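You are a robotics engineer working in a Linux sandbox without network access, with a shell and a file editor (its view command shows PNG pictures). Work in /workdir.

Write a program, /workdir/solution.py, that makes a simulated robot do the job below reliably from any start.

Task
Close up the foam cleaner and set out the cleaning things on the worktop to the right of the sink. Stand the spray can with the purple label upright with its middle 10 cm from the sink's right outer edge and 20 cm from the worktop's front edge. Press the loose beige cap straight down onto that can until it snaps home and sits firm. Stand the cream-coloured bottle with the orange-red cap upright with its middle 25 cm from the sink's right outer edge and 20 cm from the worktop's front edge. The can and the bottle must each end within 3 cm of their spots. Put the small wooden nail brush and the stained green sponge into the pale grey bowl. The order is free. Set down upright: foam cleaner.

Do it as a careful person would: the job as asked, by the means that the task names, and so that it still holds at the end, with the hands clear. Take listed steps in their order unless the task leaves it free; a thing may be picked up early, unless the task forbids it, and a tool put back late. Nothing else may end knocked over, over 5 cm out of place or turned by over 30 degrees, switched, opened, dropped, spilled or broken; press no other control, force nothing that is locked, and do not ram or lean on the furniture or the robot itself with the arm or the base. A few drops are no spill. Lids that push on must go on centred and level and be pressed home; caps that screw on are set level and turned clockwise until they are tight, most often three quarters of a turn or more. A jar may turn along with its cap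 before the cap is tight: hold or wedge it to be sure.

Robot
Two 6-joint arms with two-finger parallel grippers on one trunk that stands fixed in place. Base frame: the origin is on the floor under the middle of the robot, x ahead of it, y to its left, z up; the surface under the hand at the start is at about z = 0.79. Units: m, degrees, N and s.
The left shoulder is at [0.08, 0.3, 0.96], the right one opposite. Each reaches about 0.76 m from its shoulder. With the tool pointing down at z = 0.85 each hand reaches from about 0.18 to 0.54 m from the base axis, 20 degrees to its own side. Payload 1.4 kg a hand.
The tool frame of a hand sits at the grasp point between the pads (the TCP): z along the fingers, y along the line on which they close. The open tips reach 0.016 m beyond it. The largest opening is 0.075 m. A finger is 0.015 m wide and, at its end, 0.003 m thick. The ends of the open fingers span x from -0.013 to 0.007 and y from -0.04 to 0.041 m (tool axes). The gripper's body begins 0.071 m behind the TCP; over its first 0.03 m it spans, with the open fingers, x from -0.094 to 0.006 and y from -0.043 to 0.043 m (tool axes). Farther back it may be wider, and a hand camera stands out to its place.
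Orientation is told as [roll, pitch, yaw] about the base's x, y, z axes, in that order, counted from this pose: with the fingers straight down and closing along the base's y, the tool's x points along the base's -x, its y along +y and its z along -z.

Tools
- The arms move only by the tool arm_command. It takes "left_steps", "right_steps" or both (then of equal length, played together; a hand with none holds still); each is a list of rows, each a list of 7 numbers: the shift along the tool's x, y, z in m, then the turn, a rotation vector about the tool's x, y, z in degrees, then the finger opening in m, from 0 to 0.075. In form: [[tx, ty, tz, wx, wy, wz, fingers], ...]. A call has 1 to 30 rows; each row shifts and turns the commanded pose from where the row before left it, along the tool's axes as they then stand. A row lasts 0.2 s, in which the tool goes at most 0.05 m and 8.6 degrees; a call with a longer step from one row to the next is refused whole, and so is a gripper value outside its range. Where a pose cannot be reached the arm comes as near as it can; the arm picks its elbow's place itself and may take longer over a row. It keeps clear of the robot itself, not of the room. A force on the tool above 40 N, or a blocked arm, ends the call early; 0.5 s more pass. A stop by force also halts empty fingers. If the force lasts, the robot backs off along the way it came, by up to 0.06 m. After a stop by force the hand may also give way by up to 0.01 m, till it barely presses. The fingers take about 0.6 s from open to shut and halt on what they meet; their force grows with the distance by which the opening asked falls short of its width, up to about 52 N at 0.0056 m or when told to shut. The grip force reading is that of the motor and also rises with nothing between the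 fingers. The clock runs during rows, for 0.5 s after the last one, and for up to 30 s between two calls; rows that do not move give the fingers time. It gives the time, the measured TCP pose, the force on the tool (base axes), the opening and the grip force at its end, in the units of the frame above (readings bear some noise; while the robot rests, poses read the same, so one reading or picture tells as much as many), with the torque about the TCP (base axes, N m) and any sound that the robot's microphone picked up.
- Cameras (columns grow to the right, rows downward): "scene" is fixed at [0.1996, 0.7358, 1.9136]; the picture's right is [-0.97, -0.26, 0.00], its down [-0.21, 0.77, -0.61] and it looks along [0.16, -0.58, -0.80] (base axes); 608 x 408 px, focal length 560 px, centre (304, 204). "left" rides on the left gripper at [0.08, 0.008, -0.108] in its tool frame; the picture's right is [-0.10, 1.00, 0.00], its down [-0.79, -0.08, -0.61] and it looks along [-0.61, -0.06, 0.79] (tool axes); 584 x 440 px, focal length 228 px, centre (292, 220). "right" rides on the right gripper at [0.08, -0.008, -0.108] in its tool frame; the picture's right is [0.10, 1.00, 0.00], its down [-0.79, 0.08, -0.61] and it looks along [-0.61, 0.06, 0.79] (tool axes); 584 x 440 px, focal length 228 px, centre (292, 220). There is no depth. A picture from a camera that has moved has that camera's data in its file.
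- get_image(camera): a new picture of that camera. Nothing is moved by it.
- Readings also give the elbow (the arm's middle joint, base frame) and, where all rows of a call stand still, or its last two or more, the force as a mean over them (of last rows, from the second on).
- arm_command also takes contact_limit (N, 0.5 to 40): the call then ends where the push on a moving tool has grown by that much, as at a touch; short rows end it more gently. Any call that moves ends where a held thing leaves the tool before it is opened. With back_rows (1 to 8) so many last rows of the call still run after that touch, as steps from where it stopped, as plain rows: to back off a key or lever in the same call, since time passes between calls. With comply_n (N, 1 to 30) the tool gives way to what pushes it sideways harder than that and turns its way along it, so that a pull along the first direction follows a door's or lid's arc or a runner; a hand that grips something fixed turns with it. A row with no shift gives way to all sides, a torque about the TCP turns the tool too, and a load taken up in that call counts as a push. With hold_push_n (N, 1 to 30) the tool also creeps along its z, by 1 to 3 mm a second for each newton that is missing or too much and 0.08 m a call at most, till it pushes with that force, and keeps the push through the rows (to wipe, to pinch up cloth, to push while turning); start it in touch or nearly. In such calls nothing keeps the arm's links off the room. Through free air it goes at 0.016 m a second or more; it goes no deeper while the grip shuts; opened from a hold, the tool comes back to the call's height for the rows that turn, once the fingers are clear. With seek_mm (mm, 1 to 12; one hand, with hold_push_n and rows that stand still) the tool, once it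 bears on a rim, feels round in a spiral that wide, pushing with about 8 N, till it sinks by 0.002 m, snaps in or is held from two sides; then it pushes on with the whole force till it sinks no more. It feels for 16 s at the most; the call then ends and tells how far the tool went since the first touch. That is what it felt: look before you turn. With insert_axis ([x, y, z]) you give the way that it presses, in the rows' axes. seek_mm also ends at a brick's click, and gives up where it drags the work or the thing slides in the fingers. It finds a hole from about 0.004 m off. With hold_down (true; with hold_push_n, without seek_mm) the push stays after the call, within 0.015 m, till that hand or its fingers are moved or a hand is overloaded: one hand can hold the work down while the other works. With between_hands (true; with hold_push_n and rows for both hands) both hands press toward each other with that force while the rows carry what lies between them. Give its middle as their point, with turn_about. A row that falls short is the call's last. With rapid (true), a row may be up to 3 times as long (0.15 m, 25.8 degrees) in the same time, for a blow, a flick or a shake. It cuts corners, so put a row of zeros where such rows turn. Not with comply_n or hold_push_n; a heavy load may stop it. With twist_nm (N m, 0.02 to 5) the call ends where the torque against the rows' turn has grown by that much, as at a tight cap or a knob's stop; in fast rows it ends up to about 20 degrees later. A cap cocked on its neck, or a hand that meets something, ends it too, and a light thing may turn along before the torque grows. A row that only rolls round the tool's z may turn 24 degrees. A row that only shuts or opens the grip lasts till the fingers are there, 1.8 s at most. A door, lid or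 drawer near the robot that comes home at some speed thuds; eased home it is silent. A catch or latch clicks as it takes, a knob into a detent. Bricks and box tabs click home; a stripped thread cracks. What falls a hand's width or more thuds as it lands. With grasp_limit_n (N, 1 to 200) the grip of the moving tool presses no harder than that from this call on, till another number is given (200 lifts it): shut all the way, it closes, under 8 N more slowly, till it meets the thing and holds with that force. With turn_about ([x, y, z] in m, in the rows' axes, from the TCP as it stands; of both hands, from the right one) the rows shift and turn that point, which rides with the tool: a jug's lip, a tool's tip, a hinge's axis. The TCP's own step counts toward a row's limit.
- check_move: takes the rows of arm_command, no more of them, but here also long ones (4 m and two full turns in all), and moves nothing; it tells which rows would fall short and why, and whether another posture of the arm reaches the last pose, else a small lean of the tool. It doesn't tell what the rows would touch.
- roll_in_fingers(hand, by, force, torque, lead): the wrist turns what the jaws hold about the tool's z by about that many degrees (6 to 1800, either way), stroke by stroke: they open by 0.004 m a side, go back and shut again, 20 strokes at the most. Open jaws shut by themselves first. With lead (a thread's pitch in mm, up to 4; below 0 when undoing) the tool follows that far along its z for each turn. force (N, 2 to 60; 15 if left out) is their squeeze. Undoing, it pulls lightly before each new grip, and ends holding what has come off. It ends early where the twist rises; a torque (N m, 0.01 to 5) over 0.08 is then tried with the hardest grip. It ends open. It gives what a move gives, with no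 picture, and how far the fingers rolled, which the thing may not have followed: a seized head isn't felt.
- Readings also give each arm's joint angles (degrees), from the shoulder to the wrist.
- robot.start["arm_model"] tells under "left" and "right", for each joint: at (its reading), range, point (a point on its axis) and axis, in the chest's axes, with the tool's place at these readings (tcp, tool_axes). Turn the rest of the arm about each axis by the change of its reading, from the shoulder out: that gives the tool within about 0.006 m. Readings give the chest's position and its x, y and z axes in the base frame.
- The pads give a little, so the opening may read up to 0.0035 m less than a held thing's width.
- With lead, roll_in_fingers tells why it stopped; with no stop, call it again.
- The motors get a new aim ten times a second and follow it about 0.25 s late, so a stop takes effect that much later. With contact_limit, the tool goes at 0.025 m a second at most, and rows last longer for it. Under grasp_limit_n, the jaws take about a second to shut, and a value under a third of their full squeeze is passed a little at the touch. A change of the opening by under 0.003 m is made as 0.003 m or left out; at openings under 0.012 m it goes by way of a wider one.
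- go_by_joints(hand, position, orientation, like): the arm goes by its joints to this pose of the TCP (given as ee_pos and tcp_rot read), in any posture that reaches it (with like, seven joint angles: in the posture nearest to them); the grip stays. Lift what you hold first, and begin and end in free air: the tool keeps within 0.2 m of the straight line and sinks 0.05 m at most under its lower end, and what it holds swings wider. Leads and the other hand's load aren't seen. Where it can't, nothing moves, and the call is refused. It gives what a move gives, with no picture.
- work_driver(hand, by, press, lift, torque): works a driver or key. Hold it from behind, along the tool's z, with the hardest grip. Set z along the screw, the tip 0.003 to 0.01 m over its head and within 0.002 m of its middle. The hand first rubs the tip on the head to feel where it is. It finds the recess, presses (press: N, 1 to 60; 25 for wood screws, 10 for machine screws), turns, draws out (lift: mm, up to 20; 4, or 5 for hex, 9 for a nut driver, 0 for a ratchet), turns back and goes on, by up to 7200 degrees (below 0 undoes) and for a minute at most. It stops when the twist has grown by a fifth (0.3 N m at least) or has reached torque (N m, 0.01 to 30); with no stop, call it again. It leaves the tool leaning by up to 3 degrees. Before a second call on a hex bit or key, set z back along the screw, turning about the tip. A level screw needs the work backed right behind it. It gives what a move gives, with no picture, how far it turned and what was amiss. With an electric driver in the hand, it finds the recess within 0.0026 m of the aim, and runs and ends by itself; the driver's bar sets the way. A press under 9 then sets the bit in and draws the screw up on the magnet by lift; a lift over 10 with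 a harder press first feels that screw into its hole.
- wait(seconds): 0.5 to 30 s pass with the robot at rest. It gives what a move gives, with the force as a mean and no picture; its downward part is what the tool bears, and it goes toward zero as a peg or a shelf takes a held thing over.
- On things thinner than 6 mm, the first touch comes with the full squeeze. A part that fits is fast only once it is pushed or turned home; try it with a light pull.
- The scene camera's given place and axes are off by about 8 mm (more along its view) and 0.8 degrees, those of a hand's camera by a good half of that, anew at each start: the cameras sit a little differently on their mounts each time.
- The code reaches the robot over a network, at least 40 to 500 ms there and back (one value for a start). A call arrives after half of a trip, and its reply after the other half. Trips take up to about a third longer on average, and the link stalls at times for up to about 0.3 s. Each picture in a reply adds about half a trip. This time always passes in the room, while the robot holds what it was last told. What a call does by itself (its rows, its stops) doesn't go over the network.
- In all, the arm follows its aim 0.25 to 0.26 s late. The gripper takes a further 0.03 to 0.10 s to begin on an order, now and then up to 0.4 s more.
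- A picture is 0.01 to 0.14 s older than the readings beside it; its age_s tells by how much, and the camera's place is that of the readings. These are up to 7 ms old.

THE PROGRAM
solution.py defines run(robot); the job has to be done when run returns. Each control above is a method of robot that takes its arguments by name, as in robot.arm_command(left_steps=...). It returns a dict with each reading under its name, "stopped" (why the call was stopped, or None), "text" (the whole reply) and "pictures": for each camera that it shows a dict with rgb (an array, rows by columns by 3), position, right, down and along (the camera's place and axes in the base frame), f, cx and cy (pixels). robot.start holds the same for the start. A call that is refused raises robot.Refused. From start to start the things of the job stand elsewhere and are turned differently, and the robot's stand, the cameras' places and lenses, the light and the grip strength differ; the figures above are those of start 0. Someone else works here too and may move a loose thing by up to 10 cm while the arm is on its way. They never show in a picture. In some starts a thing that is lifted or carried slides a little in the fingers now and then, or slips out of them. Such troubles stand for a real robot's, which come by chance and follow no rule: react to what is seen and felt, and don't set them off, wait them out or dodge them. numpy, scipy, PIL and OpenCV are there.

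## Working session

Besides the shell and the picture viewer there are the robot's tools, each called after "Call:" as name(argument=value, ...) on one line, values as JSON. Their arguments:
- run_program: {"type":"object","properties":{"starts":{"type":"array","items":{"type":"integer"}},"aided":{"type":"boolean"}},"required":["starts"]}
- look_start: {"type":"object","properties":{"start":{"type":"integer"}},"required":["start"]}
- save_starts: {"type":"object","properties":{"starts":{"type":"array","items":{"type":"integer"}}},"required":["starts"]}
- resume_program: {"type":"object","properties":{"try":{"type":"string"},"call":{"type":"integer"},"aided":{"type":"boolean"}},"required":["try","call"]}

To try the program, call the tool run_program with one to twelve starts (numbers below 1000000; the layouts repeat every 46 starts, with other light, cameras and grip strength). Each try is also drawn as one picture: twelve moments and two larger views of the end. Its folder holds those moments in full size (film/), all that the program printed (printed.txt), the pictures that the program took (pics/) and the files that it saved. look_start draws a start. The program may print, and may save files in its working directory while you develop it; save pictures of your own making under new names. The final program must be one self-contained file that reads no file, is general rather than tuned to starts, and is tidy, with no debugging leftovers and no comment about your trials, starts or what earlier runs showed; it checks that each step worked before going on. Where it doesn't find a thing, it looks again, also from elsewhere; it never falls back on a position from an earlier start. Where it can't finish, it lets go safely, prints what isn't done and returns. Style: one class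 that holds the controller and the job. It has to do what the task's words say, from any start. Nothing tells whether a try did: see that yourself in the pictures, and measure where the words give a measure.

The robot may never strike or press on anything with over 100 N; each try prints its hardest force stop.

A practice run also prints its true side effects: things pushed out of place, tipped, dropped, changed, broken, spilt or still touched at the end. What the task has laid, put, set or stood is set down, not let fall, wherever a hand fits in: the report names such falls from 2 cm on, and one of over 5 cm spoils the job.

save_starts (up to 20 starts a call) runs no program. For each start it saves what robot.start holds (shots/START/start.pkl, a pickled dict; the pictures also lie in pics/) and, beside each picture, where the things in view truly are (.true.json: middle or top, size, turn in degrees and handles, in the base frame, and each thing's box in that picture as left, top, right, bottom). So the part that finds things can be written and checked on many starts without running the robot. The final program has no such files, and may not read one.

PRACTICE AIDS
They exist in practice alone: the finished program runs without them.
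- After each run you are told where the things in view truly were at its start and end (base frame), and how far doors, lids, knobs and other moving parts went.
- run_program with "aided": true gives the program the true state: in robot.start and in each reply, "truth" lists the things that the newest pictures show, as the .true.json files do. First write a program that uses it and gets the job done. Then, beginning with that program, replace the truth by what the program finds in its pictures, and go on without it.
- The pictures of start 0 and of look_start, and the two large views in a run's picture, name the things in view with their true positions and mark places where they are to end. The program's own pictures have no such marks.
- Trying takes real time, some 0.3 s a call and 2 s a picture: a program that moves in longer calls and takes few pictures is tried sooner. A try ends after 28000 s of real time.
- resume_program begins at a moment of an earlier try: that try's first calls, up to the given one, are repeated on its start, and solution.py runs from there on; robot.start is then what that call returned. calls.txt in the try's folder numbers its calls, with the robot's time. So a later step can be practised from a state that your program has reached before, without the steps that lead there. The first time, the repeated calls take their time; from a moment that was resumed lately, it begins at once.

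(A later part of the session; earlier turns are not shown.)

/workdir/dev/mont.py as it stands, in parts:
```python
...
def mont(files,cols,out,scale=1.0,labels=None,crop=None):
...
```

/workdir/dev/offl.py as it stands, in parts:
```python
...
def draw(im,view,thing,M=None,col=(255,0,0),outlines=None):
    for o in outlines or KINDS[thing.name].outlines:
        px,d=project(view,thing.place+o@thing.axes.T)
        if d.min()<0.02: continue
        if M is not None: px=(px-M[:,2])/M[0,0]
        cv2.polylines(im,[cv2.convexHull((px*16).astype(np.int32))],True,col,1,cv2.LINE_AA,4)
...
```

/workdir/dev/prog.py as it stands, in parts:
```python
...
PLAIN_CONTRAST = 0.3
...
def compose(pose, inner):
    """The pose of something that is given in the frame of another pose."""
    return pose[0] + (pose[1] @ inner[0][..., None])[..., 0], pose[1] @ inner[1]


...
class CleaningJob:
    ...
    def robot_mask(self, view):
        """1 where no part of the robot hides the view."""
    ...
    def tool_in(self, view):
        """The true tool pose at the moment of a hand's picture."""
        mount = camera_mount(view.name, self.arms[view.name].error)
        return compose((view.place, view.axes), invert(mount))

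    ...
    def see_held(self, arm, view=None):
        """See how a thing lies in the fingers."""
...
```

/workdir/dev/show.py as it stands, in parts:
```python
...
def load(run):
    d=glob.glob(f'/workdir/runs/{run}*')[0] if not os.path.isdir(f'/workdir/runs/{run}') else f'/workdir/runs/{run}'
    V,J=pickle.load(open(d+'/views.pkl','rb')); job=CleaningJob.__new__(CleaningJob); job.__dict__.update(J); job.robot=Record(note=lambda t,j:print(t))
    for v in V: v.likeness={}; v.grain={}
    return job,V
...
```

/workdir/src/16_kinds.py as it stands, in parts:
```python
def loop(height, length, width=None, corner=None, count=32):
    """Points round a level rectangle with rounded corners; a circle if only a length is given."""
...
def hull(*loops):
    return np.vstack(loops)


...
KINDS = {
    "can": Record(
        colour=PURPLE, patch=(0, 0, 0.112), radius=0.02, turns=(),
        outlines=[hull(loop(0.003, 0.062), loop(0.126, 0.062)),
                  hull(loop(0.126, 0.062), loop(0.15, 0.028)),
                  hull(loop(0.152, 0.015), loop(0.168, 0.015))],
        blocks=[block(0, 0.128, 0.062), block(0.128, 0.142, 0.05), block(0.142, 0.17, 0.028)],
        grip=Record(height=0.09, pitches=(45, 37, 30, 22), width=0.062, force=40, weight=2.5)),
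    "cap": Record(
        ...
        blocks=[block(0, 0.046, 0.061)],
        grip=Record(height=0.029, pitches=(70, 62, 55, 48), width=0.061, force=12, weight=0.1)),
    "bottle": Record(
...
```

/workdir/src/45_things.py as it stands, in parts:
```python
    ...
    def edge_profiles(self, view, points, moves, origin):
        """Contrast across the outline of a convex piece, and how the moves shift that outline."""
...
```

```bash
cd /workdir; cat src/45_things.py src/50_move.py
```

```text
    def likeness(self, view, colour):
        """How well each pixel of a view matches a colour, from 0 to 1."""
        if colour not in view.likeness:
            mean, spread = np.array(colour, np.float32)
            apart = (blur(self.colour(view), 0.8) - mean) / spread
            view.likeness[colour] = np.exp(-0.25 * (apart ** 2).sum(axis=-1))
        return view.likeness[colour]

    def tint(self, thing, views):
        """How well a thing's patch shows its colour in the better half of the views."""
        kind = KINDS[thing.name]
        patch = hull(loop(0, kind.radius), loop(0, 1.6 * kind.radius)) + kind.patch
        shares = []
        for view in views:
            pixels, depth = project(view, (thing.place + patch @ thing.axes.T)[None])
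            seen = sample(view.clear, pixels) * (depth > 0.03)
            if seen.sum() >= 12:
                shares.append(sample(self.likeness(view, kind.colour), pixels)[seen > 0].mean())
        return np.mean(sorted(shares)[len(shares) // 2:]) if shares else 0.0

    def sightings(self, name, views, low, high, level=0.0):
        """The likeliest poses of a thing between two corners, going by its colour alone."""
        kind = KINDS[name]
        plane = sheet([*low[:2], TOP + level + kind.patch[2]], [1, 0, 0], [0, 1, 0],
                      *(high - low)[:2], 0.003)
        seen = [rectify(view, view.clear.astype(np.float32), plane) for view in views]
        votes = sum(rectify(view, self.likeness(view, kind.colour), plane) * weight
                    for view, weight in zip(views, seen)) / (sum(seen) + 0.5)
        smooth = blur(votes, 0.6 * kind.radius / plane.cell)
        cells = np.moveaxis(np.mgrid[:votes.shape[0], :votes.shape[1]][::-1], 0, -1)
        for _ in range(4):
            _, peak, _, cell = cv2.minMaxLoc(smooth)
            apart = np.linalg.norm(cells - cell, axis=-1) * plane.cell
            blob = cells[(apart < 0.06) & (votes >= 0.7 * peak)]
            smooth[apart < kind.radius + 0.015] = 0
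            if peak > 0.06 and len(blob) > 2:
                long_way = heading_of(np.linalg.eigh(np.cov(blob.T))[1][:, 1])
                for axes in turn(2, long_way + np.array(kind.turns or [0])):
                    place = plane.corner + np.array(cell) @ plane.steps - axes @ kind.patch
                    yield Record(name=name, place=place, axes=axes)

    def edge_profiles(self, view, points, moves, origin):
        """Contrast across the outline of a convex piece, and how the moves shift that outline."""
        pixels, depth = project(view, points)
        if depth.min() < 0.02:
            return None
        order = cv2.convexHull(pixels.astype(np.float32), returnPoints=False).ravel()
        order = np.r_[order, order[0]]
        along = np.r_[0, np.cumsum(np.linalg.norm(np.diff(pixels[order], axis=0), axis=1))]
        stations = np.arange(0.01, along[-1], max(4.0, along[-1] / 90))
        side = np.searchsorted(along, stations) - 1
        share = ((stations - along[side]) / np.diff(along)[side])[:, None]
        near, far = share / depth[order[side + 1], None], (1 - share) / depth[order[side], None]
        spots = (points[order[side + 1]] * near + points[order[side]] * far) / (near + far)
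        tangent = unit(pixels[order[side + 1]] - pixels[order[side]])
        normal, at = tangent[:, ::-1] * [1, -1], project(view, spots)[0]
        shifts = np.column_stack([
            ((project(view, spots + move[:3] + np.cross(move[3:], spots - origin))[0] - at)
             * normal).sum(axis=1) for move in moves])
        reach = int(min(np.abs(shifts).sum(axis=1).max() * FIT_STEPS, 70)) + 6
        line = at[:, None] + np.arange(-reach, reach + 1)[:, None] * normal[:, None]
        profile = sum(sample(self.colour(view), line + k * tangent[:, None])
                      for k in (-1.5, 0, 1.5)) / (3 * COLOUR_NOISE)
        step = np.linalg.norm(cv2.filter2D(profile, -1, STEP_FILTER), axis=-1)
        valid = cv2.erode(sample(view.clear, line), np.ones((1, 5), np.uint8))
        contrast = valid * (step / (step + 2) - PLAIN_CONTRAST)
        spread = max(0.4 * np.abs(shifts).mean(axis=0).max(), 0.1)
        return cv2.GaussianBlur(contrast, (0, 1), spread), valid, shifts

    def fit(self, thing, views, moves):
        """Shift a thing by multiples of the given moves till its outlines lie on edges."""
        grid = np.array(list(itertools.product(range(-FIT_STEPS, FIT_STEPS + 1), repeat=len(moves))))
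        score, weight = -0.001 * (grid ** 2).sum(axis=1), np.zeros(len(grid))
        for view, outline in itertools.product(views, KINDS[thing.name].outlines):
            profiles = self.edge_profiles(view, thing.place + outline @ thing.axes.T, moves, thing.place)
            if profiles is not None:
                contrast, valid, shifts = profiles
                where = np.stack(np.broadcast_arrays(shifts @ grid.T + contrast.shape[1] // 2,
                                                     np.arange(len(shifts))[:, None]), axis=-1)
                score += sample(contrast, where).sum(axis=0)
                weight += sample(valid, where).sum(axis=0)
        best = score.argmax()
        move = grid[best] @ moves
        fitted = Record(name=thing.name, place=thing.place + move[:3], axes=spin(move[3:]) @ thing.axes,
                        contrast=score[best] / (weight[best] + 15), support=score[best])
        fitted.tint = self.tint(fitted, views)
        return fitted

    def fit_standing(self, thing, views, steps=(0.0025, 0.001, 0.0004)):
        """Refine the pose of a thing that stands on a level surface."""
        moves = np.diag([1, 1, 0, 0, 0, 20.0])[[0, 1, 5] if KINDS[thing.name].turns else [0, 1]]
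        for step in steps:
            thing = self.fit(thing, views, moves * step)
        return thing

    @staticmethod
    def convincing(thing):
        return thing.contrast > 0.23 and thing.tint > 0.25

    def search(self, name, views):
        """The best match for a thing on the worktop right of the sink, or None."""
        low, high = self.corner + [0, -0.9, 0], self.corner + [WORKTOP_DEPTH, 0.06, 0]
        others = self.things_blocks(skip=[name])
        rough = [self.fit_standing(seed, views, (0.004, 0.002))
                 for seed in self.sightings(name, views, low, high)]
        rough = [thing for thing in rough
                 if not len(others) or distances(thing.place + 0.02 * UP, others) > 0.012]
        if not rough:
            return None
        thing = self.fit_standing(max(rough, key=lambda thing: thing.support * thing.tint ** 0.5), views)
        self.note("search", name, thing.place * 1000, heading_of(thing.axes[:, 0]), thing.contrast, thing.tint)  #DEV
        return thing if self.convincing(thing) else None

    def things_blocks(self, skip):
        return np.vstack([np.zeros((0, 8))] + [
            placed(KINDS[name].blocks, thing.place, heading_of(thing.axes[:, 0]))
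            for name, thing in self.things.items() if name not in skip])

    # -------------------------------------------------------------------- moving

    def send(self, arm, rows, **options):
        """Play rows on one arm; a stop leaves the arm's state as it then reads."""
        for first in range(0, len(rows), 30):
            steps = {arm.hand + "_steps": np.array(rows[first:first + 30]).tolist()}
            self.reading = self.robot.arm_command(**steps, **options)
            if self.reading["stopped"]:
                self.note("STOP", self.reading["stopped"])  #DEV
                self.reading = self.robot.wait(seconds=0.5)
                if not self.holds(arm):
                    arm.load = 0.0
                arm.aims, arm.goal = self.joints(arm), self.pose(arm)
                arm.lead, arm.trim = np.zeros(6), np.zeros(6)
                axes, places = forward(arm.hand, arm.aims + arm.load * lift_per_newton(arm.hand, arm.aims))
                arm.command = places[4], axes
                raise RuntimeError("the arm was stopped")

    def drive(self, arm, places, axes, loads):
        """Send the tool through true poses, making up for the joints' softness and friction."""
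        q = true_joints(arm.hand, places, axes, arm.error, loads)[0]
        aims = q + arm.trim + loads[:, None] * lift_per_newton(arm.hand, q)
        rows = []
        for step, angles in zip(np.diff(np.vstack([arm.aims, q]), axis=0), aims):
            arm.lead = np.clip(arm.lead + 2 * step, -JOINT_LAG, JOINT_LAG)
            facing, joints = forward(arm.hand, angles + arm.lead)
            shift, turning = compose(invert(arm.command), (joints[4], facing))
            twist = spin_of(turning)
            count = 1 + int(max(np.linalg.norm(shift) / 0.048, np.linalg.norm(twist) / 0.145))
            rows += [[*(shift / count @ spin(twist * k / count)), *np.degrees(twist / count), arm.opening]
                     for k in range(count)]
            arm.command = joints[4], facing
        arm.aims, arm.goal, arm.load = q[-1], (places[-1], axes[-1]), loads[-1]
        self.send(arm, rows)

    def glide(self, arm, goal, pace=0.008, bends=np.zeros((1, 5)), load=None):
        """Move smoothly to a true pose at about pace per row, and shift to another load."""
        share = np.linspace(0, 1, 41)
        covered = np.r_[0, np.cumsum(strides(*route(arm.goal, goal, bends, share)) + 1e-6)]
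        change = 0.0 if load is None else load - arm.load
        count = int(np.clip(2 + covered[-1] / pace + min(abs(change), 6), 2, 30))
        eased = (1 - np.cos(np.linspace(0, np.pi, count + 1)[1:])) / 2
        arm.trim = arm.trim * np.exp(-covered[-1] / 0.4)
        self.drive(arm, *route(arm.goal, goal, bends, np.interp(eased * covered[-1], covered, share)),
                   arm.load + change * eased)

    def settle(self, arm, within=0.0012):
        """Trim the command till the tool, in free air, rests on its goal."""
        for _ in range(5):
            gap = pose_gap(self.pose(arm), arm.goal)
            self.note("  settle", gap * ([1000] * 3 + [57.3] * 3))  #DEV
            if np.linalg.norm(gap * [1, 1, 1, 0.1, 0.1, 0.1]) < within:
                return
            arm.trim = np.clip(arm.trim + 0.85 * (arm.aims - self.joints(arm)), -2.5, 2.5)
            self.glide(arm, arm.goal)

    def fingers(self, arm, opening, force=40):
        arm.opening = opening
        self.send(arm, [[0.0] * 6 + [opening]] * 2, grasp_limit_n=force)

    def holds(self, arm):
        """Whether the fingers stand as far apart as the thing that they should have."""
        if arm.held is None:
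            return False
        width = KINDS[arm.held.name].grip.width
        return (0.3 if arm.held.name == "sponge" else 0.78) * width < self.width(arm) < width + 0.007

    def scenery(self, skip=()):
        return np.vstack([placed(KEEP_OUT, self.corner, 0), self.things_blocks(skip)])

    def obstacles(self, arm, skip=()):
        """Blocks for all that an arm has to stay clear of, the other arm included."""
        other = self.other(arm)
        centres, radii = self.body(other, self.joints(other), OPEN)
        return np.vstack([self.scenery([*skip, arm.held and arm.held.name])] + [
            block(z - radius, z + radius, 2 * radius, at=(x, y))
            for (x, y, z), radius in zip(centres, radii) if not 0.006 < radius <= 0.02])

    def other(self, arm):
        return self.arms["left" if arm.hand == "right" else "right"]

    def strain(self, arm, poses, blocks, held, opening):
        """How tight true tool poses are for the arm, and the least room that each one leaves."""
        q, leeway = true_joints(arm.hand, *poses, arm.error)
        centres, radii = self.body(arm, q, opening)
        if held is not None:
            points = held.place + hull(*KINDS[held.name].outlines)[::2] @ held.axes.T
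            centres = np.concatenate([centres, poses[0][..., None, :] + points @ poses[1].mT], axis=-2)
            radii = np.r_[radii, np.full(len(points), 0.001)]
        room = np.minimum(distances(centres, blocks) - radii, 3 * (centres[..., 2] - radii - TOP))
        tight = np.exp(-np.maximum(room, -0.03) / 0.008) - 100 * np.minimum(room, 0)
        cost = (0.7 * tight.max(axis=-1) + 0.05 * tight.sum(axis=-1)
                + np.exp(-np.maximum(leeway, -0.03) / 0.008) - 100 * np.minimum(leeway, 0))
        return cost + 0.02 * (q[..., 4] / 40) ** 2, np.minimum(room.min(axis=-1), leeway)

    def travel(self, arm, goal, skip=()):
        """Go to a true pose by the best way round all obstacles; a load is kept level and low."""
        blocks, held = self.obstacles(arm, skip), arm.held
        opening = self.width(arm)
        share = np.linspace(0, 1, 33)

        def judge(bends):
            poses = route(arm.goal, goal, bends, share)
            cost, room = self.strain(arm, poses, blocks, held, opening)
            if held is not None:
                cost = cost + 1.5 * (poses[0] + poses[1] @ held.place)[..., 2]
            steps = strides(*poses)
            total = ((1 + 10 * (cost[:, 1:] + cost[:, :-1] - 2 * cost.min())) * steps).sum(axis=1)
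            return total + 1000 * np.maximum(min(0.004, room[0, 0], room[0, -1]) - room.min(axis=1), 0), room

        spread = np.array([0.05, 0.05, 0.05, 12, 0 if held else 12]) / np.arange(1, 5)[:, None]
        elite = np.zeros((2, 4, 5))
        elite[1, 0, 2] = 0.06
        for _ in range(14):
            bends = np.concatenate([
                elite[:2], elite.mean(axis=0) + spread * self.random.standard_normal((38, 4, 5))])
            totals, room = judge(bends)
            order = totals.argsort()
            elite, room = bends[order[:7]], room[order[0]]
            spread = 0.6 * spread + 0.4 * elite.std(axis=0)
            if room.min() > 0.03 and not elite[0].any():
                break
        self.note("travel", arm.hand, goal[0] * 1000, "room", room[[0, room.argmin(), -1]] * 1000)  #DEV
        if room.min() < min(0.001, room[0] - 0.001):
            raise RuntimeError("there is no clear way for the arm")
        self.glide(arm, goal, 0.012 if held or room.min() < 0.015 else 0.024, elite[0])

    def park(self, arm):
        side = SIDE[arm.hand]
        goal = np.array([0.21, 0.52 * side, 1.03]), aim(55 * side, 65)
        if np.linalg.norm(arm.goal[0] - goal[0]) > 0.01:
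            self.travel(arm, goal)
```

```bash
cd /workdir; cat src/60_job.py src/90_run.py; cat dev/rec.py dev/show.py dev/offl.py dev/build.sh
```

```text
    # ------------------------------------------------------------------- finding

    def survey(self):
        """Look over the worktop with all cameras, calibrate the arms and find the things."""
        views = [self.make_view(hand, self.robot.start["pictures"][hand]) for hand in SIDE]
        for k, (hand, place, *angles) in enumerate(SURVEY):
            arm = self.arms[hand]
            self.glide(arm, true_tool(hand, inverse(hand, np.array(place), aim(*angles))[0], arm.error), 0.025)
            views.append(self.look(hand))
            if k == 3:
                views.append(self.look("scene"))
        self.calibrate(views)
        self.note("corner", self.corner * 1000, [view.agreed for view in views])  #DEV
        for arm in self.arms.values():
            arm.goal = true_tool(arm.hand, arm.aims, arm.error)
        for name in ("can", "bottle", "holder", "bowl", "brush", "sponge", "cap"):
            thing = self.search(name, views)
            if thing is not None:
                self.things[name] = thing

    def recheck(self, name, views):
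        """Fit a thing afresh near where it was last seen; False if it is not there."""
        thing = self.fit_standing(self.things[name], views)
        self.note("recheck", name, (thing.place - self.things[name].place) * 1000, thing.contrast, thing.tint)  #DEV
        if self.convincing(thing):
            self.things[name] = thing
        return self.convincing(thing)

    def view_of(self, point, seen_from=()):
        """Take a hand's picture of a point, from another side than the given views."""
        options = []
        for arm in self.arms.values():
            if self.other(arm).held:
                continue
            outward = heading_of(point - arm_base(arm.hand))
            turns, pitch, away = np.array(list(itertools.product(
                range(-45, 46, 15), (25, 40, 55, 70), (0.24, 0.3, 0.38)))).T
            axes = aim(outward + turns, pitch)
            eyes = point - away[:, None] * aim(outward + turns, pitch - 12)[..., 2]
            places = eyes - axes @ CAMERA_PLACE[arm.hand]
            blocks = self.obstacles(arm)
            cost, room = self.strain(arm, (places, axes), blocks, arm.held, OPEN)
            sight = point + (eyes - point)[:, None] * np.linspace(0.3, 0.9, 9)[:, None]
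            cost += (distances(sight, blocks).min(axis=1) < 0.015) + 2 * away
            cost += 0.5 * np.linalg.norm(places - arm.goal[0], axis=1) + 10 * (room < 0.015)
            for view in seen_from:
                cost += 2 * np.exp(-np.linalg.norm(eyes - view.place, axis=1) / 0.1)
            options += [(cost[k], arm, (places[k], axes[k])) for k in [cost.argmin()]]
        _, arm, pose = min(options, key=lambda option: option[0])
        self.park(self.other(arm))
        self.travel(arm, pose)
        return self.look(arm.hand)

    def find(self, name, views=()):
        """Look for a thing from more and more sides till it is found."""
        views = [*views, self.look("scene")]
        points = [self.corner + [u, v, 0.06] for u, v in ((0.33, -0.12), (0.12, -0.2), (0.25, -0.5))]
        if name in self.things:
            points = [self.things[name].place + KINDS[name].patch] * 2 + points
        for point in points:
            views.append(self.view_of(point, views))
            thing = self.search(name, views)
            if thing is not None:
                self.things[name] = thing
                return
        raise RuntimeError(f"the {name} was not found")

    # ------------------------------------------------------------------ handling

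    def choose_grip(self, name, targets):
        """The arm, and the thing's pose in its hand, that suit both taking and setting down."""
        thing, grip = self.things[name], KINDS[name].grip
        here, there, options = self.scenery(), self.scenery([name, "bowl", "brush"]), []
        for arm in self.arms.values():
            headings = heading_of(thing.place - arm_base(arm.hand)) + np.arange(-40, 41, 10)
            if name in ("brush", "sponge"):
                headings = heading_of(thing.axes[:, 0]) + np.array([0, 180])
            for heading, pitch in itertools.product(headings, grip.pitches):
                pose = thing.place + grip.height * UP, aim(heading, pitch)
                way = backed(pose, np.array([[0.0], [0.04], [0.08]]))[0], np.array([pose[1]] * 3)
                cost, room = self.strain(arm, way, here, None, OPEN)
                if room.min() > 0:
                    hold = compose(invert(pose), (thing.place, thing.axes))
                    ends = self.strain(arm, compose(targets, invert(hold)), there, None, OPEN)[0]
                    options.append((cost.max() + cost.mean() + 2 * ends.min()
                                    + 0.002 * abs(pitch - grip.pitches[1]), arm, hold))
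        if not options:
            raise RuntimeError(f"the {name} is out of reach")
        cost, arm, hold = min(options, key=lambda option: option[0])
        self.note("grip", name, arm.hand, cost, len(options))  #DEV
        return arm, hold

    def home_in(self, arm, name, hold):
        """Bring the open fingers round a thing, looking on the way; False if it has gone."""
        def grasp(back):
            thing = self.things[name]
            return backed(compose((thing.place, thing.axes), invert(hold)), back)

        self.travel(arm, grasp(0.08))
        for back in (0.035, 0.0, 0.0):
            before, view = self.things[name].place, self.look(arm.hand)
            if not self.recheck(name, [view]) or np.linalg.norm(self.things[name].place - before) > 0.012:
                self.glide(arm, backed(arm.goal, 0.08 - back, 0.02))
                self.find(name, [view])
                return False
            self.glide(arm, grasp(back), 0.006)
            self.settle(arm, 0.002)
        return True

    def pick(self, name, targets):
        """Grip a thing and lift it just off the worktop; return the arm that holds it."""
        grip = KINDS[name].grip
        if name not in self.things:
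            self.find(name)
        for _ in range(4):
            arm, hold = self.choose_grip(name, targets)
            self.park(self.other(arm))
            if self.home_in(arm, name, hold):
                break
        else:
            raise RuntimeError(f"the {name} does not keep its place")
        self.fingers(arm, 0.0, grip.force)
        arm.held = Record(name=name, place=hold[0], axes=hold[1])
        self.note("gripped", name, self.width(arm) * 1000, self.reading[arm.hand + "_gripper_force"])  #DEV
        self.check_hold(arm)
        self.glide(arm, backed(arm.goal, up=0.014), 0.005, load=0.8 * grip.weight)
        for _ in range(8 * (grip.weight > 1)):
            lift = lift_per_newton(arm.hand, arm.aims) / JOINT_LAG
            lacking = lift @ ((arm.aims - self.joints(arm)) / JOINT_LAG) / (lift @ lift)
            self.note("  weigh", arm.load, lacking, (self.pose(arm)[0] - arm.goal[0]) * 1000)  #DEV
            if abs(lacking) < 0.15:
                break
            self.glide(arm, arm.goal, load=arm.load + lacking)
        self.settle(arm, 0.003)
        self.see_held(arm)
        return arm

    def check_hold(self, arm):
        if not self.holds(arm):
            raise RuntimeError(f"the {arm.held.name} is not in the fingers")

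    def see_held(self, arm, view=None):
        """See how a thing lies in the fingers."""
        self.check_hold(arm)
        view = view or self.look(arm.hand)
        tool = self.tool_in(view)
        place, axes = compose(tool, (arm.held.place, arm.held.axes))
        thing = Record(name=arm.held.name, place=place, axes=axes)
        for step in (0.002, 0.001, 0.0004):
            pivot = 8 * tool[1][:, 1]
            moves = [np.r_[tool[1][:, 0], 0, 0, 0], np.r_[tool[1][:, 2], 0, 0, 0],
                     np.r_[np.cross(pivot, thing.place - tool[0]), pivot]]
            thing = self.fit(thing, [view], np.array(moves) * step)
        self.note("held", thing.name, pose_gap((thing.place, thing.axes), (place, axes)) * ([1000] * 3 + [57.3] * 3), thing.contrast, thing.tint)  #DEV
        if thing.contrast > 0.2 and thing.name != "sponge":
            arm.held.place, arm.held.axes = compose(invert(tool), (thing.place, thing.axes))
        pixels = project(view, thing.place + hull(*KINDS[thing.name].outlines) @ thing.axes.T)[0]
        shape = cv2.convexHull(pixels.astype(np.int32))
        cv2.polylines(cv2.fillConvexPoly(view.clear, shape, 0), [shape], True, 0, 9)

    def carry(self, arm, targets, skip=()):
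        """Carry the held thing to the easiest of some poses, and return that pose."""
        held = arm.held
        poses = compose(targets, invert((held.place, held.axes)))
        cost = self.strain(arm, poses, self.obstacles(arm, skip), None, OPEN)[0]
        turning = np.linalg.norm(spin_of(poses[1] @ arm.goal[1].T), axis=1)
        best = (cost + 0.05 * turning).argmin()
        self.travel(arm, (poses[0][best], poses[1][best]))
        self.check_hold(arm)
        return targets[0][best], targets[1][best]

    def hold_at(self, arm, target, within=0.003):
        """Bring the held thing to a pose close by."""
        self.glide(arm, compose(target, invert((arm.held.place, arm.held.axes))), 0.006)
        self.settle(arm, within)

    def set_down(self, arm, depth, opening=OPEN):
        """Lower the held thing till it is borne, let go and draw back."""
        start = arm.goal
        for down in np.arange(0.004, depth, 0.004):
            self.glide(arm, backed(start, up=-down))
            above = self.pose(arm)[0][2] - arm.goal[0][2]
            self.note("  lower", down * 1000, above * 1000, self.reading[arm.hand + "_wrist_force"])  #DEV
            if above > 0.0055:
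                break
        self.check_hold(arm)
        self.glide(arm, backed(arm.goal, up=above - 0.002), load=0.0)
        self.let_go(arm, opening)

    def let_go(self, arm, opening=OPEN):
        held = arm.held
        place, axes = compose(self.pose(arm), (held.place, held.axes))
        self.note("release", held.name, place * 1000, tilt_of(axes))  #DEV
        self.things[held.name] = Record(name=held.name, place=place, axes=turn(2, heading_of(axes[:, 0])))
        arm.held = None
        self.fingers(arm, opening)
        self.glide(arm, backed(arm.goal, 0.08, 0.005), 0.007)
        if opening < OPEN:
            self.fingers(arm, OPEN)

    # ----------------------------------------------------------------------- job

    @staticmethod
    def any_way_round(place):
        headings = np.arange(0, 360, 10)
        return np.tile(place, (len(headings), 1)), turn(2, headings)

    def stand(self, name):
        """Stand a thing on its spot."""
        spot = self.corner + [*SPOTS[name], 0]
        targets = self.any_way_round(spot + 0.014 * UP)
        arm = self.pick(name, targets)
        target = self.carry(arm, targets)
        self.see_held(arm)
        self.hold_at(arm, target)
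        self.set_down(arm, 0.04)
        self.things[name].place[2] = TOP
        self.recheck(name, [self.look(arm.hand)])

    def into_bowl(self, name):
        """Lay a thing into the bowl, to one side so that the next finds room beside it."""
        def targets(height):
            places, axes = self.any_way_round(self.things["bowl"].place + height * UP)
            if name == "sponge" and "brush" in self.things:
                axes = self.things["brush"].axes @ turn(2, np.array([0, 180]))
                return places[:2] - 0.012 * self.things["brush"].axes[:, 1], axes
            return places + 0.012 * axes[..., 1], axes

        arm = self.pick(name, targets(0.04))
        place, axes = self.carry(arm, targets(0.095), skip=["bowl"])
        before = self.things["bowl"].place
        view = self.look(arm.hand)
        self.see_held(arm, view)
        self.recheck("bowl", [view])
        place = place + self.things["bowl"].place - before
        self.hold_at(arm, (place - (0.05 if name == "brush" else 0.025) * UP, axes))
        self.set_down(arm, 0.04, min(KINDS[name].grip.width + 0.012, OPEN))
        self.look(arm.hand)

    def close_can(self):
        """Set the cap on the can and press it home."""
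        def targets(height):
            return self.any_way_round(self.things["can"].place + height * UP)

        arm = self.pick("cap", targets(0.15))
        place, axes = self.carry(arm, targets(0.19))
        view = self.look(arm.hand)
        self.see_held(arm, view)
        self.recheck("can", [view])
        self.hold_at(arm, (self.things["can"].place + 0.15 * UP, axes), 0.0012)
        view = self.look(arm.hand)
        self.see_held(arm, view)
        self.recheck("can", [view])
        self.hold_at(arm, (self.things["can"].place + 0.142 * UP, axes), 0.0012)
        self.set_down(arm, 0.04)
        self.look(arm.hand)
        self.fingers(arm, 0.0, 10)
        top = self.things["can"].place + (self.things["cap"].place[2] - TOP + 0.046) * UP
        facing = aim(heading_of(top - arm_base(arm.hand)), 68)
        touch = top - facing @ [0.002, 0, 0.016], facing
        self.travel(arm, backed(touch, up=0.015))
        self.settle(arm)
        self.look(arm.hand)
        self.glide(arm, touch, 0.004)
        for force in (3, 8, 14, 20, 26, 32):
            self.glide(arm, touch, load=-force)
            self.note("press", force, (self.pose(arm)[0] - touch[0]) * 1000, self.reading[arm.hand + "_wrist_force"], self.reading.get("sound"))  #DEV
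        self.look(arm.hand)
        self.glide(arm, touch, load=0.0)
        self.glide(arm, backed(touch, up=0.03))
        self.glide(arm, backed(arm.goal, 0.05))
        self.fingers(arm, OPEN)
        self.look(arm.hand)

    def work(self):
        self.survey()
        self.into_bowl("brush")
        self.into_bowl("sponge")
        self.stand("can")
        self.close_can()
        self.stand("bottle")
        for arm in self.arms.values():
            self.park(arm)


def run(robot):
    CleaningJob(robot).work()


import pickle, traceback, time, copy
class Recorder:
    def __init__(s, robot):
        s._r=robot; s.start=robot.start; s.Refused=robot.Refused; s.log=[('start',{},robot.start)]; s.lines=[]; s.views=[]; s.job=None
    def __getattr__(s,name):
        f=getattr(s._r,name)
        def call(**kw):
            r=f(**kw); s.log.append((name,kw,r)); return r
        return call
    def note(s,text,job):
        s.job=job; s.lines.append('%d|%d %s'%(len(s.log)-1,len(s.views)-1,text))
    def view(s,v):
        j=s.job
        s.views.append(Record(name=v.name,rgb=v.rgb,f=v.f,centre=v.centre,place=v.place,axes=v.axes,clear=v.clear,call=len(s.log)-1,q=getattr(v,'q',None),
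            things=copy.deepcopy(j.things) if j else {}, arms=copy.deepcopy(j.arms) if j else {}))
    def save(s):
        open('notes.txt','w').write('\n'.join(s.lines)+'\n')
        pickle.dump([(n,k,{a:b for a,b in r.items() if a!='pictures'}) for n,k,r in s.log],open('log.pkl','wb'))
        j=s.job
        for v in (j.map if j else []): v.likeness={}; v.__dict__.pop('colour',None)
        pickle.dump((s.views,{k:v for k,v in j.__dict__.items() if k not in('robot','last_view')} if j else {}),open('views.pkl','wb'))
_run=run
def run(robot):
    r=Recorder(robot)
    try: _run(r)
    except Exception: print(traceback.format_exc()[-500:])
    finally: r.save()
# show.py RUN cols scale k k k ... : the program's views with its beliefs drawn in (hand views turned upright)
from offl import *
def load(run):
    d=glob.glob(f'/workdir/runs/{run}*')[0] if not os.path.isdir(f'/workdir/runs/{run}') else f'/workdir/runs/{run}'
    V,J=pickle.load(open(d+'/views.pkl','rb')); job=CleaningJob.__new__(CleaningJob); job.__dict__.update(J); job.robot=Record(note=lambda t,j:print(t))
    for v in V: v.likeness={}; v.grain={}
    return job,V
def annotated(V,k,plain=False):
    v=V[k]; im=v.rgb.copy(); nxt=V[min(k+1,len(V)-1)]
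    if not plain:
      held=[a.held.name for a in v.arms.values() if a.held]
      for n,t in v.things.items():
        if n not in held: draw(im,v,t,col=(255,255,0))
      for h,a in v.arms.items():
        if a.held and v.name==h:
            b=nxt.arms[h].held or a.held
            tool=compose((v.place,v.axes),invert(camera_mount(h,a.error))); p,R=compose(tool,(b.place,b.axes))
            draw(im,v,Record(name=a.held.name,place=p,axes=R),col=(255,0,0))
    return im if v.name=='scene' else np.ascontiguousarray(im[::-1,::-1])
if __name__=='__main__':
    job,V=load(sys.argv[1]); ks=sys.argv[4:]
    mont([annotated(V,int(k.rstrip('p')),k.endswith('p')) for k in ks],int(sys.argv[2]),'/tmp/m.png',float(sys.argv[3]),labels=ks)
import sys,pickle,json,time,glob,os
sys.path.insert(0,'/workdir/dev')
from prog import *
import prog
from mont import mont
np.set_printoptions(precision=4,suppress=True,linewidth=200)
def truth(s):
    T={}
    for c in ['scene','right','left']:
        for t in json.load(open(f'/workdir/shots/{s%46}/pics/000_{c}.true.json'))['things']: T.setdefault(t['name'],t)
    o={k:np.array([*T[n]['centre'][:2],T[n].get('yaw',9)]) for k,n in dict(can='foam cleaner can',bottle='cream cleaner bottle',brush='nail brush',sponge='old scouring sponge',bowl='cleaning bowl').items()}
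    c=o['sponge'][:2]-[0.08,-0.26]; o['corner']=c; o['cap']=np.r_[c+[.08,-.09],0]; o['holder']=np.r_[c+[.404,-.159],-94]
    return o
def survey(s):
    log=pickle.load(open(f'/workdir/runs/005_start{s}/log.pkl','rb'))
    job=CleaningJob(Record(start=log[0][2],note=lambda t,j:print(t))); V=[]
    for kind,a,r in log:
        if 'left_ee_pos' in r: job.reading=r
        for c,p in r.get('pictures',{}).items():
            if not(c=='scene' and kind=='start'): V.append(job.make_view(c,p))
    return job,V
STARTS=[1,3,5,6,11,14,16,34,35,39,40,42]
def cal(s):
    d,V=pickle.load(open(f'/tmp/cal{s}.pkl','rb'))
    job=CleaningJob.__new__(CleaningJob); job.__dict__.update(d); job.robot=Record(note=lambda t,j:print(t))
    return job,V
def draw(im,view,thing,M=None,col=(255,0,0),outlines=None):
    for o in outlines or KINDS[thing.name].outlines:
        px,d=project(view,thing.place+o@thing.axes.T)
        if d.min()<0.02: continue
        if M is not None: px=(px-M[:,2])/M[0,0]
        cv2.polylines(im,[cv2.convexHull((px*16).astype(np.int32))],True,col,1,cv2.LINE_AA,4)
def crop(view,P,size,n=300,things=()):
    px,d=project(view,P); r=size*view.f/d
    M=np.array([[2*r/n,0,px[0]-r],[0,2*r/n,px[1]-r]])
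    im=cv2.warpAffine(view.rgb,M,(n,n),flags=cv2.INTER_CUBIC|cv2.WARP_INVERSE_MAP)
    for t in things: draw(im,view,t,M)
    return im if view.name=='scene' else np.ascontiguousarray(im[::-1,::-1])
def true_things(s,job,V):
    T=truth(s); mk=lambda n,off:Record(name=n,place=np.r_[T[n][:2]+off,TOP],axes=turn(2,T[n][2]))
    off=job.corner-T['corner']+[.004,-.002]
    off=np.mean([job.fit_standing(mk(n,off),V).place[:2]-T[n][:2] for n in ('can','cap','bowl')],axis=0)
    return {n:mk(n,off) for n in KINDS},off
def jac(h,q):
    R,P=forward(h,q); J=[]
    for d in np.eye(6)*.01:
        R2,P2=forward(h,q+d); J.append(pose_gap((P2[4],R2),(P[4],R))/np.radians(.01))
    return np.array(J).T
#!/bin/bash
# dev build by default; "final" strips the development lines
cd /workdir; cat src/*.py > dev/prog.py
if [ "$1" = final ]; then grep -v '#DEV$' dev/prog.py > solution.py; else cat dev/prog.py dev/rec.py > solution.py; fi
```

```bash
cd /workdir; ls runs/008_start1 runs/008_start1/film; cat runs/008_start1/notes.txt | tail -70
```

```text
runs/008_start1:
calls.txt
film
film.png
log.pkl
notes.txt
pics
printed.txt
solution.py
views.pkl

runs/008_start1/film:
00_0s.png
01_11s.png
02_28s.png
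03_59s.png
04_77s.png
05_99s.png
06_111s.png
07_134s.png
08_155s.png
09_174s.png
10_210s.png
11_225s.png
67|19   locate 189 [ 0.2  0.3 -0.4 -0.  -0.  -0.2]
67|20 held sponge [-2.8 -0.4  6.4  0.2 -1.3 -0. ] 0.37 0.4140939
67|20 travel right [ 523.7 -567.8  908. ] room [42.  20.4 20.4]
69|20   locate 228 [ 1.  -0.1  0.7 -0.   0.   0.1]
69|21 held sponge [ 8.6  1.6  0.2  1.3 -7.2  0. ] 0.35 0.5484183
69|21 recheck bowl [0.  0.4 0. ] 0.26 0.15571846
70|21   settle [-0.3  1.6  1.6  0.2  0.   0.3]
71|21   lower 4.00 3.42 [1.8, -1.2, 0.8]
72|21   lower 8.00 1.12 [-5.9, 4.2, -0.7]
73|21   lower 12.00 0.82 [0.9, -0.4, 0.6]
74|21   lower 16.00 -0.67 [-4.2, 2.5, 0.2]
75|21   lower 20.00 1.26 [-8.6, 5.9, 0.4]
76|21   lower 24.00 4.77 [1.3, -0.5, 2.3]
77|21   lower 28.00 7.79 [-3.5, 2.6, 2.0]
78|21 release sponge [ 524.  -567.5  841.5] 0.48
82|21   locate 355 [ 0.6 -0.3  0.1  0.   0.1  0.1]
82|22 grip can left 1.19 18
82|22 travel right [ 210. -520. 1030.] room [34.9 34.9 47.6]
83|22 travel left [576.8 -17.2 910. ] room [54.4 36.2 36.9]
85|22   locate 87 [0.5 1.3 1.5 0.1 0.  0.2]
85|23 recheck can [0. 0. 0.] 0.39 0.49160892
86|23   settle [-1.3 -0.4  3.8 -0.3 -0.1  0.1]
87|23   settle [-0.1 -0.7 -1.1  0.1  0.  -0.1]
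88|23   locate 36 [-0.9 -2.   0.2 -0.1 -0.1 -0.2]
88|24 recheck can [0. 0. 0.] 0.37 0.49541456
89|24   settle [ 0.1  0.6  0.3 -0.1 -0.1 -0. ]
90|24   locate 28 [ 0.  -1.4  0.9  0.   0.  -0.2]
90|25 recheck can [-2.  1.  0.] 0.38 0.5166587
91|25   settle [ 1.1 -0.6 -2.3  0.3 -0.1 -0.3]
92|25   settle [ 0.2 -0.  -3.4  0.   0.1 -0. ]
93|25   settle [ 0.   0.2 -2.3  0.   0.2 -0.1]
94|25   settle [-0.4  1.2 -3.1  0.2  0.3  0.2]
95|25   settle [-0.4  1.1 -2.   0.2  0.2  0.1]
97|25 gripped can 61.40 40.30
98|25   weigh 2.00 1.35 [ -3.7   3.  -10.6]
99|25   weigh 3.35 0.23 [-0.4  0.7  1.8]
100|25   weigh 3.58 -0.03 [ 2.5 -1.3  8.8]
100|25   settle [ 2.5 -1.3  8.8 -0.4 -0.7 -0.1]
101|25   settle [ 2.2 -2.1  8.8 -0.5 -0.9 -0. ]
102|25   settle [ 1.  -0.5  4.4 -0.3 -0.4  0.1]
103|25   settle [ 0.5 -0.2  2.8 -0.2 -0.4  0.1]
104|26 held can [-1.2  0.2  3.3  0.4  2.3 -0. ] 0.37 0.45687896
104|26 travel left [464.4 -85.4 890.6] room [24.4 24.4 35.1]
106|27 held can [-2.1  2.   7.9  5.7  6.  -0. ] 0.34 0.2964257
107|27   settle [ 0.4 -0.2  3.5 -0.3 -0.4  0. ]
108|27   settle [-0.1  0.4  0.  -0.1 -0.3 -0.1]
109|27   lower 4.00 3.59 [0.3, 0.0, 0.9]
110|27   lower 8.00 7.43 [-0.8, 1.3, 0.2]
111|27 release can [467.2 -89.7 804.9] 1.10
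114|27   locate 43 [-1.2  2.9 -0.5  0.1  0.1  0.2]
114|28 recheck can [ 7.5 -5.   0. ] 0.37 0.7449194
114|28 grip cap right 1.18 72
114|28 travel left [ 210.  520. 1030.] room [43.9 43.9 54.3]
115|28 travel right [315.7 -94.4 889.6] room [47.6 42.9 42.9]
117|28   locate 391 [ 0.8 -0.4 -0.1 -0.1 -0.1 -0.2]
117|29 recheck cap [0. 0. 0.] 0.28 0.86764985
118|29   settle [-0.8  1.  -0.1  0.  -0.  -0.1]
119|29   locate 287 [ 0.1  0.8  0.   0.  -0.1  0.2]
119|30 recheck cap [-0.4  0.4  0. ] 0.26 0.87856275
120|30   settle [ 0.2  2.1  1.6  0.2 -0.1 -0.1]
121|30   settle [ 2.2  2.1  2.   0.5 -0.5 -0. ]
122|30   settle [ 1.1  0.8 -0.5  0.1 -0.  -0.1]
123|30   locate 175 [ 0.1  1.   0.2  0.  -0.1  0.1]
123|31 recheck cap [0.5 0.5 0. ] 0.27 0.80309147
124|31   settle [ 0.2 -0.2 -2.  -0.   0.1 -0.1]
125|31   settle [-0.3 -0.4 -2.  -0.2  0.1  0.2]
126|31   settle [-0.2 -0.3 -1.6 -0.2  0.1  0.2]
127|31 gripped cap 49.90 8.90
128|31   settle [-2.8 -2.5 -1.1 -0.4  0.6  0.1]
129|31   settle [-0.6 -0.1  1.2 -0.2  0.2  0.1]
```

View /workdir/start0/pics/000_scene.png

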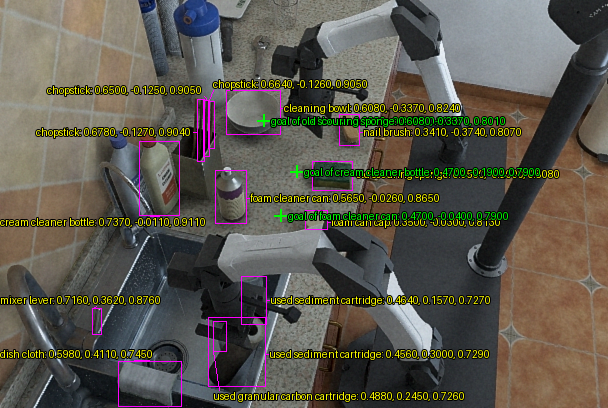

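```bash
cd /workdir/dev; python3 show.py 008_start1 3 0.75 25p 26p 27p 28 30 31; cat ../runs/008_start1/printed.txt | tail -30
```

```text
ion.py", line 1268, in work
    self.close_can()
    ~~~~~~~~~~~~~~^^
  File "solution.py", line 1233, in close_can
    arm = self.pick("cap", targets(0.15))
  File "solution.py", line 1123, in pick
    self.see_held(arm)
    ~~~~~~~~~~~~~^^^^^
  File "solution.py", line 1132, in see_held
    self.check_hold(arm)
    ~~~~~~~~~~~~~~~^^^^^
  File "solution.py", line 1128, in check_hold
    raise RuntimeError(f"the {arm.held.name} is not in the fingers")
RuntimeError: the cap is not in the fingers
```

View /tmp/m.png

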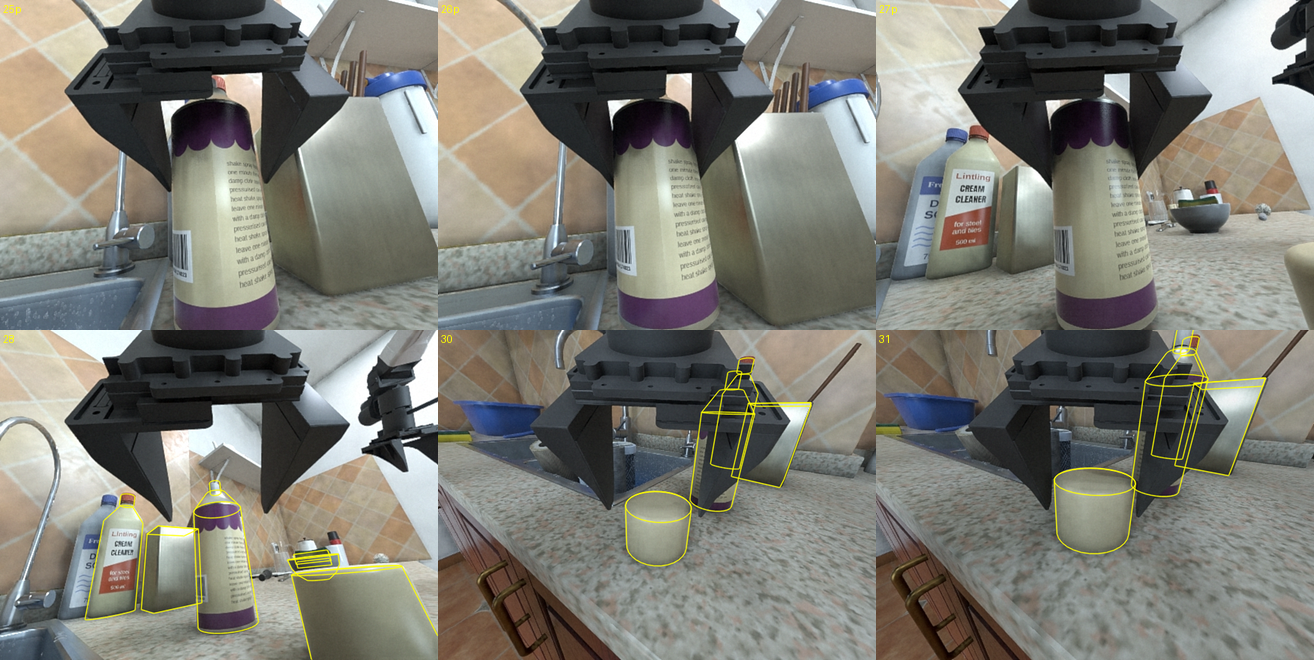

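```bash
cd /workdir; python3 - <<'E'
import re
p='src/16_kinds.py'; s=open(p).read()
s=s.replace("""                  hull(loop(0.152, 0.015), loop(0.168, 0.015))],
""","""                  hull(loop(0.152, 0.015), loop(0.168, 0.015))],
        bands=[loop(0.016, 0.062), loop(0.098, 0.062)],
""")
s=s.replace("force=40, weight=2.5","force=45, weight=3.3")
s=s.replace("width=0.061, force=12, weight=0.1","width=0.061, force=4, weight=0.1")
open(p,'w').write(s)
p='src/45_things.py'; s=open(p).read()
s=s.replace("""    def edge_profiles(self, view, points, moves, origin):
        \"\"\"Contrast across the outline of a convex piece, and how the moves shift that outline.\"\"\"""",
"""    def edge_profiles(self, view, points, moves, origin, near_side):
        \"\"\"Contrast across the outline of a convex piece, and how the moves shift that outline.\"\"\"""")
s=s.replace("""        contrast = valid * (step / (step + 2) - PLAIN_CONTRAST)
""","""        if near_side:
            valid[((spots - points.mean(axis=0)) * (view.place - spots)).sum(axis=1) < 0] = 0
        contrast = valid * (step / (step + 2) - PLAIN_CONTRAST)
""")
s=s.replace("""        for view, outline in itertools.product(views, KINDS[thing.name].outlines):
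            profiles = self.edge_profiles(view, thing.place + outline @ thing.axes.T, moves, thing.place)
""","""        kind = KINDS[thing.name]
        pieces = [(outline, False) for outline in kind.outlines] + [(band, True) for band in getattr(kind, "bands", ())]
        for view, (piece, near_side) in itertools.product(views, pieces):
            profiles = self.edge_profiles(view, thing.place + piece @ thing.axes.T, moves, thing.place, near_side)
""")
open(p,'w').write(s)
E
bash dev/build.sh; cat > dev/t_held.py <<'E'
from show import *
job,V=load(sys.argv[1]); ims=[]
for k in map(int,sys.argv[2:]):
    v=V[k]; job.arms=copy.deepcopy(v.arms) if (copy:=__import__('copy')) else 0; arm=job.arms[v.name]
    job.check_hold=lambda a:None
    if k==27: arm.held=copy.deepcopy(V[26].arms[v.name].held)
    job.see_held(arm,v)
    im=v.rgb.copy(); p,R=compose(job.tool_in(v),(arm.held.place,arm.held.axes)); kd=KINDS[arm.held.name]
    draw(im,v,Record(name=arm.held.name,place=p,axes=R),outlines=kd.outlines+getattr(kd,'bands',[])); ims.append(np.ascontiguousarray(im[::-1,::-1]))
mont(ims,3,'/tmp/m.png',1.0)
E
cd dev; python3 t_held.py 008_start1 26 27
```

```text
held can [-22.8   3.6  -0.7   0.6   3.7  -0. ] 0.10 0.00
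held can [-0.6  0.6 -4.6 -4.1 -4.3  0. ] 0.33 0.00
```

View /tmp/m.png

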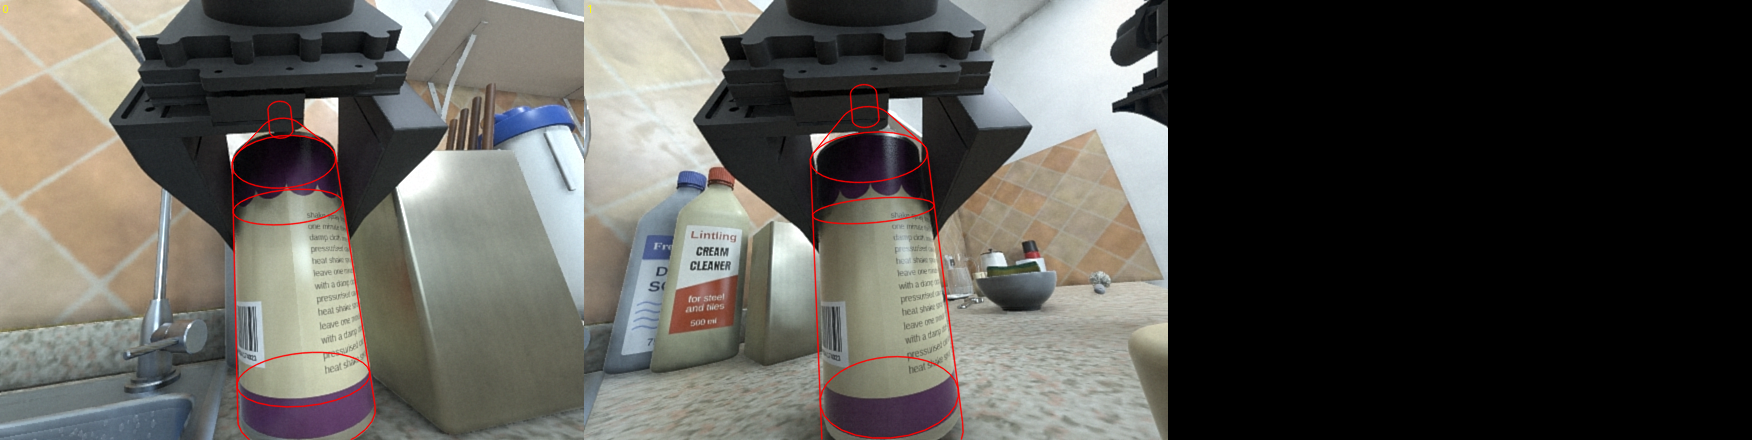

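```bash
cd /workdir/dev; cat > t_held.py <<'E'
from show import *
import copy
job,V=load(sys.argv[1]); ims=[]
for k in map(int,sys.argv[2:]):
    v=V[k]; job.arms=copy.deepcopy(v.arms); arm=job.arms[v.name]
    job.check_hold=lambda a:None
    job.width=lambda a:KINDS[a.held.name].grip.width; job.joints=lambda a:a.aims
    v.clear=job.robot_mask(v)
    if k==27: arm.held=copy.deepcopy(V[26].arms[v.name].held)
    im=v.rgb.copy(); im[v.clear==0]//=2
    job.see_held(arm,v)
    p,R=compose(job.tool_in(v),(arm.held.place,arm.held.axes)); kd=KINDS[arm.held.name]
    im=cv2.resize(im,None,fx=2,fy=2,interpolation=cv2.INTER_CUBIC)
    draw(im,v,Record(name=arm.held.name,place=p,axes=R),M=np.array([[.5,0,-.25],[0,.5,-.25]]),outlines=kd.outlines+getattr(kd,'bands',[])); ims.append(np.ascontiguousarray(im[::-1,::-1][100:,350:820]))
mont(ims,3,'/tmp/m.png',1.0)
E
python3 t_held.py 008_start1 26 27
```

```text
held can [ 5.4 -0.9  1.1 -0.3 -1.8  0. ] 0.39 0.46074408
held can [ 5.  -4.7  1.3 -1.9 -2.   0. ] 0.38 0.32745537
```

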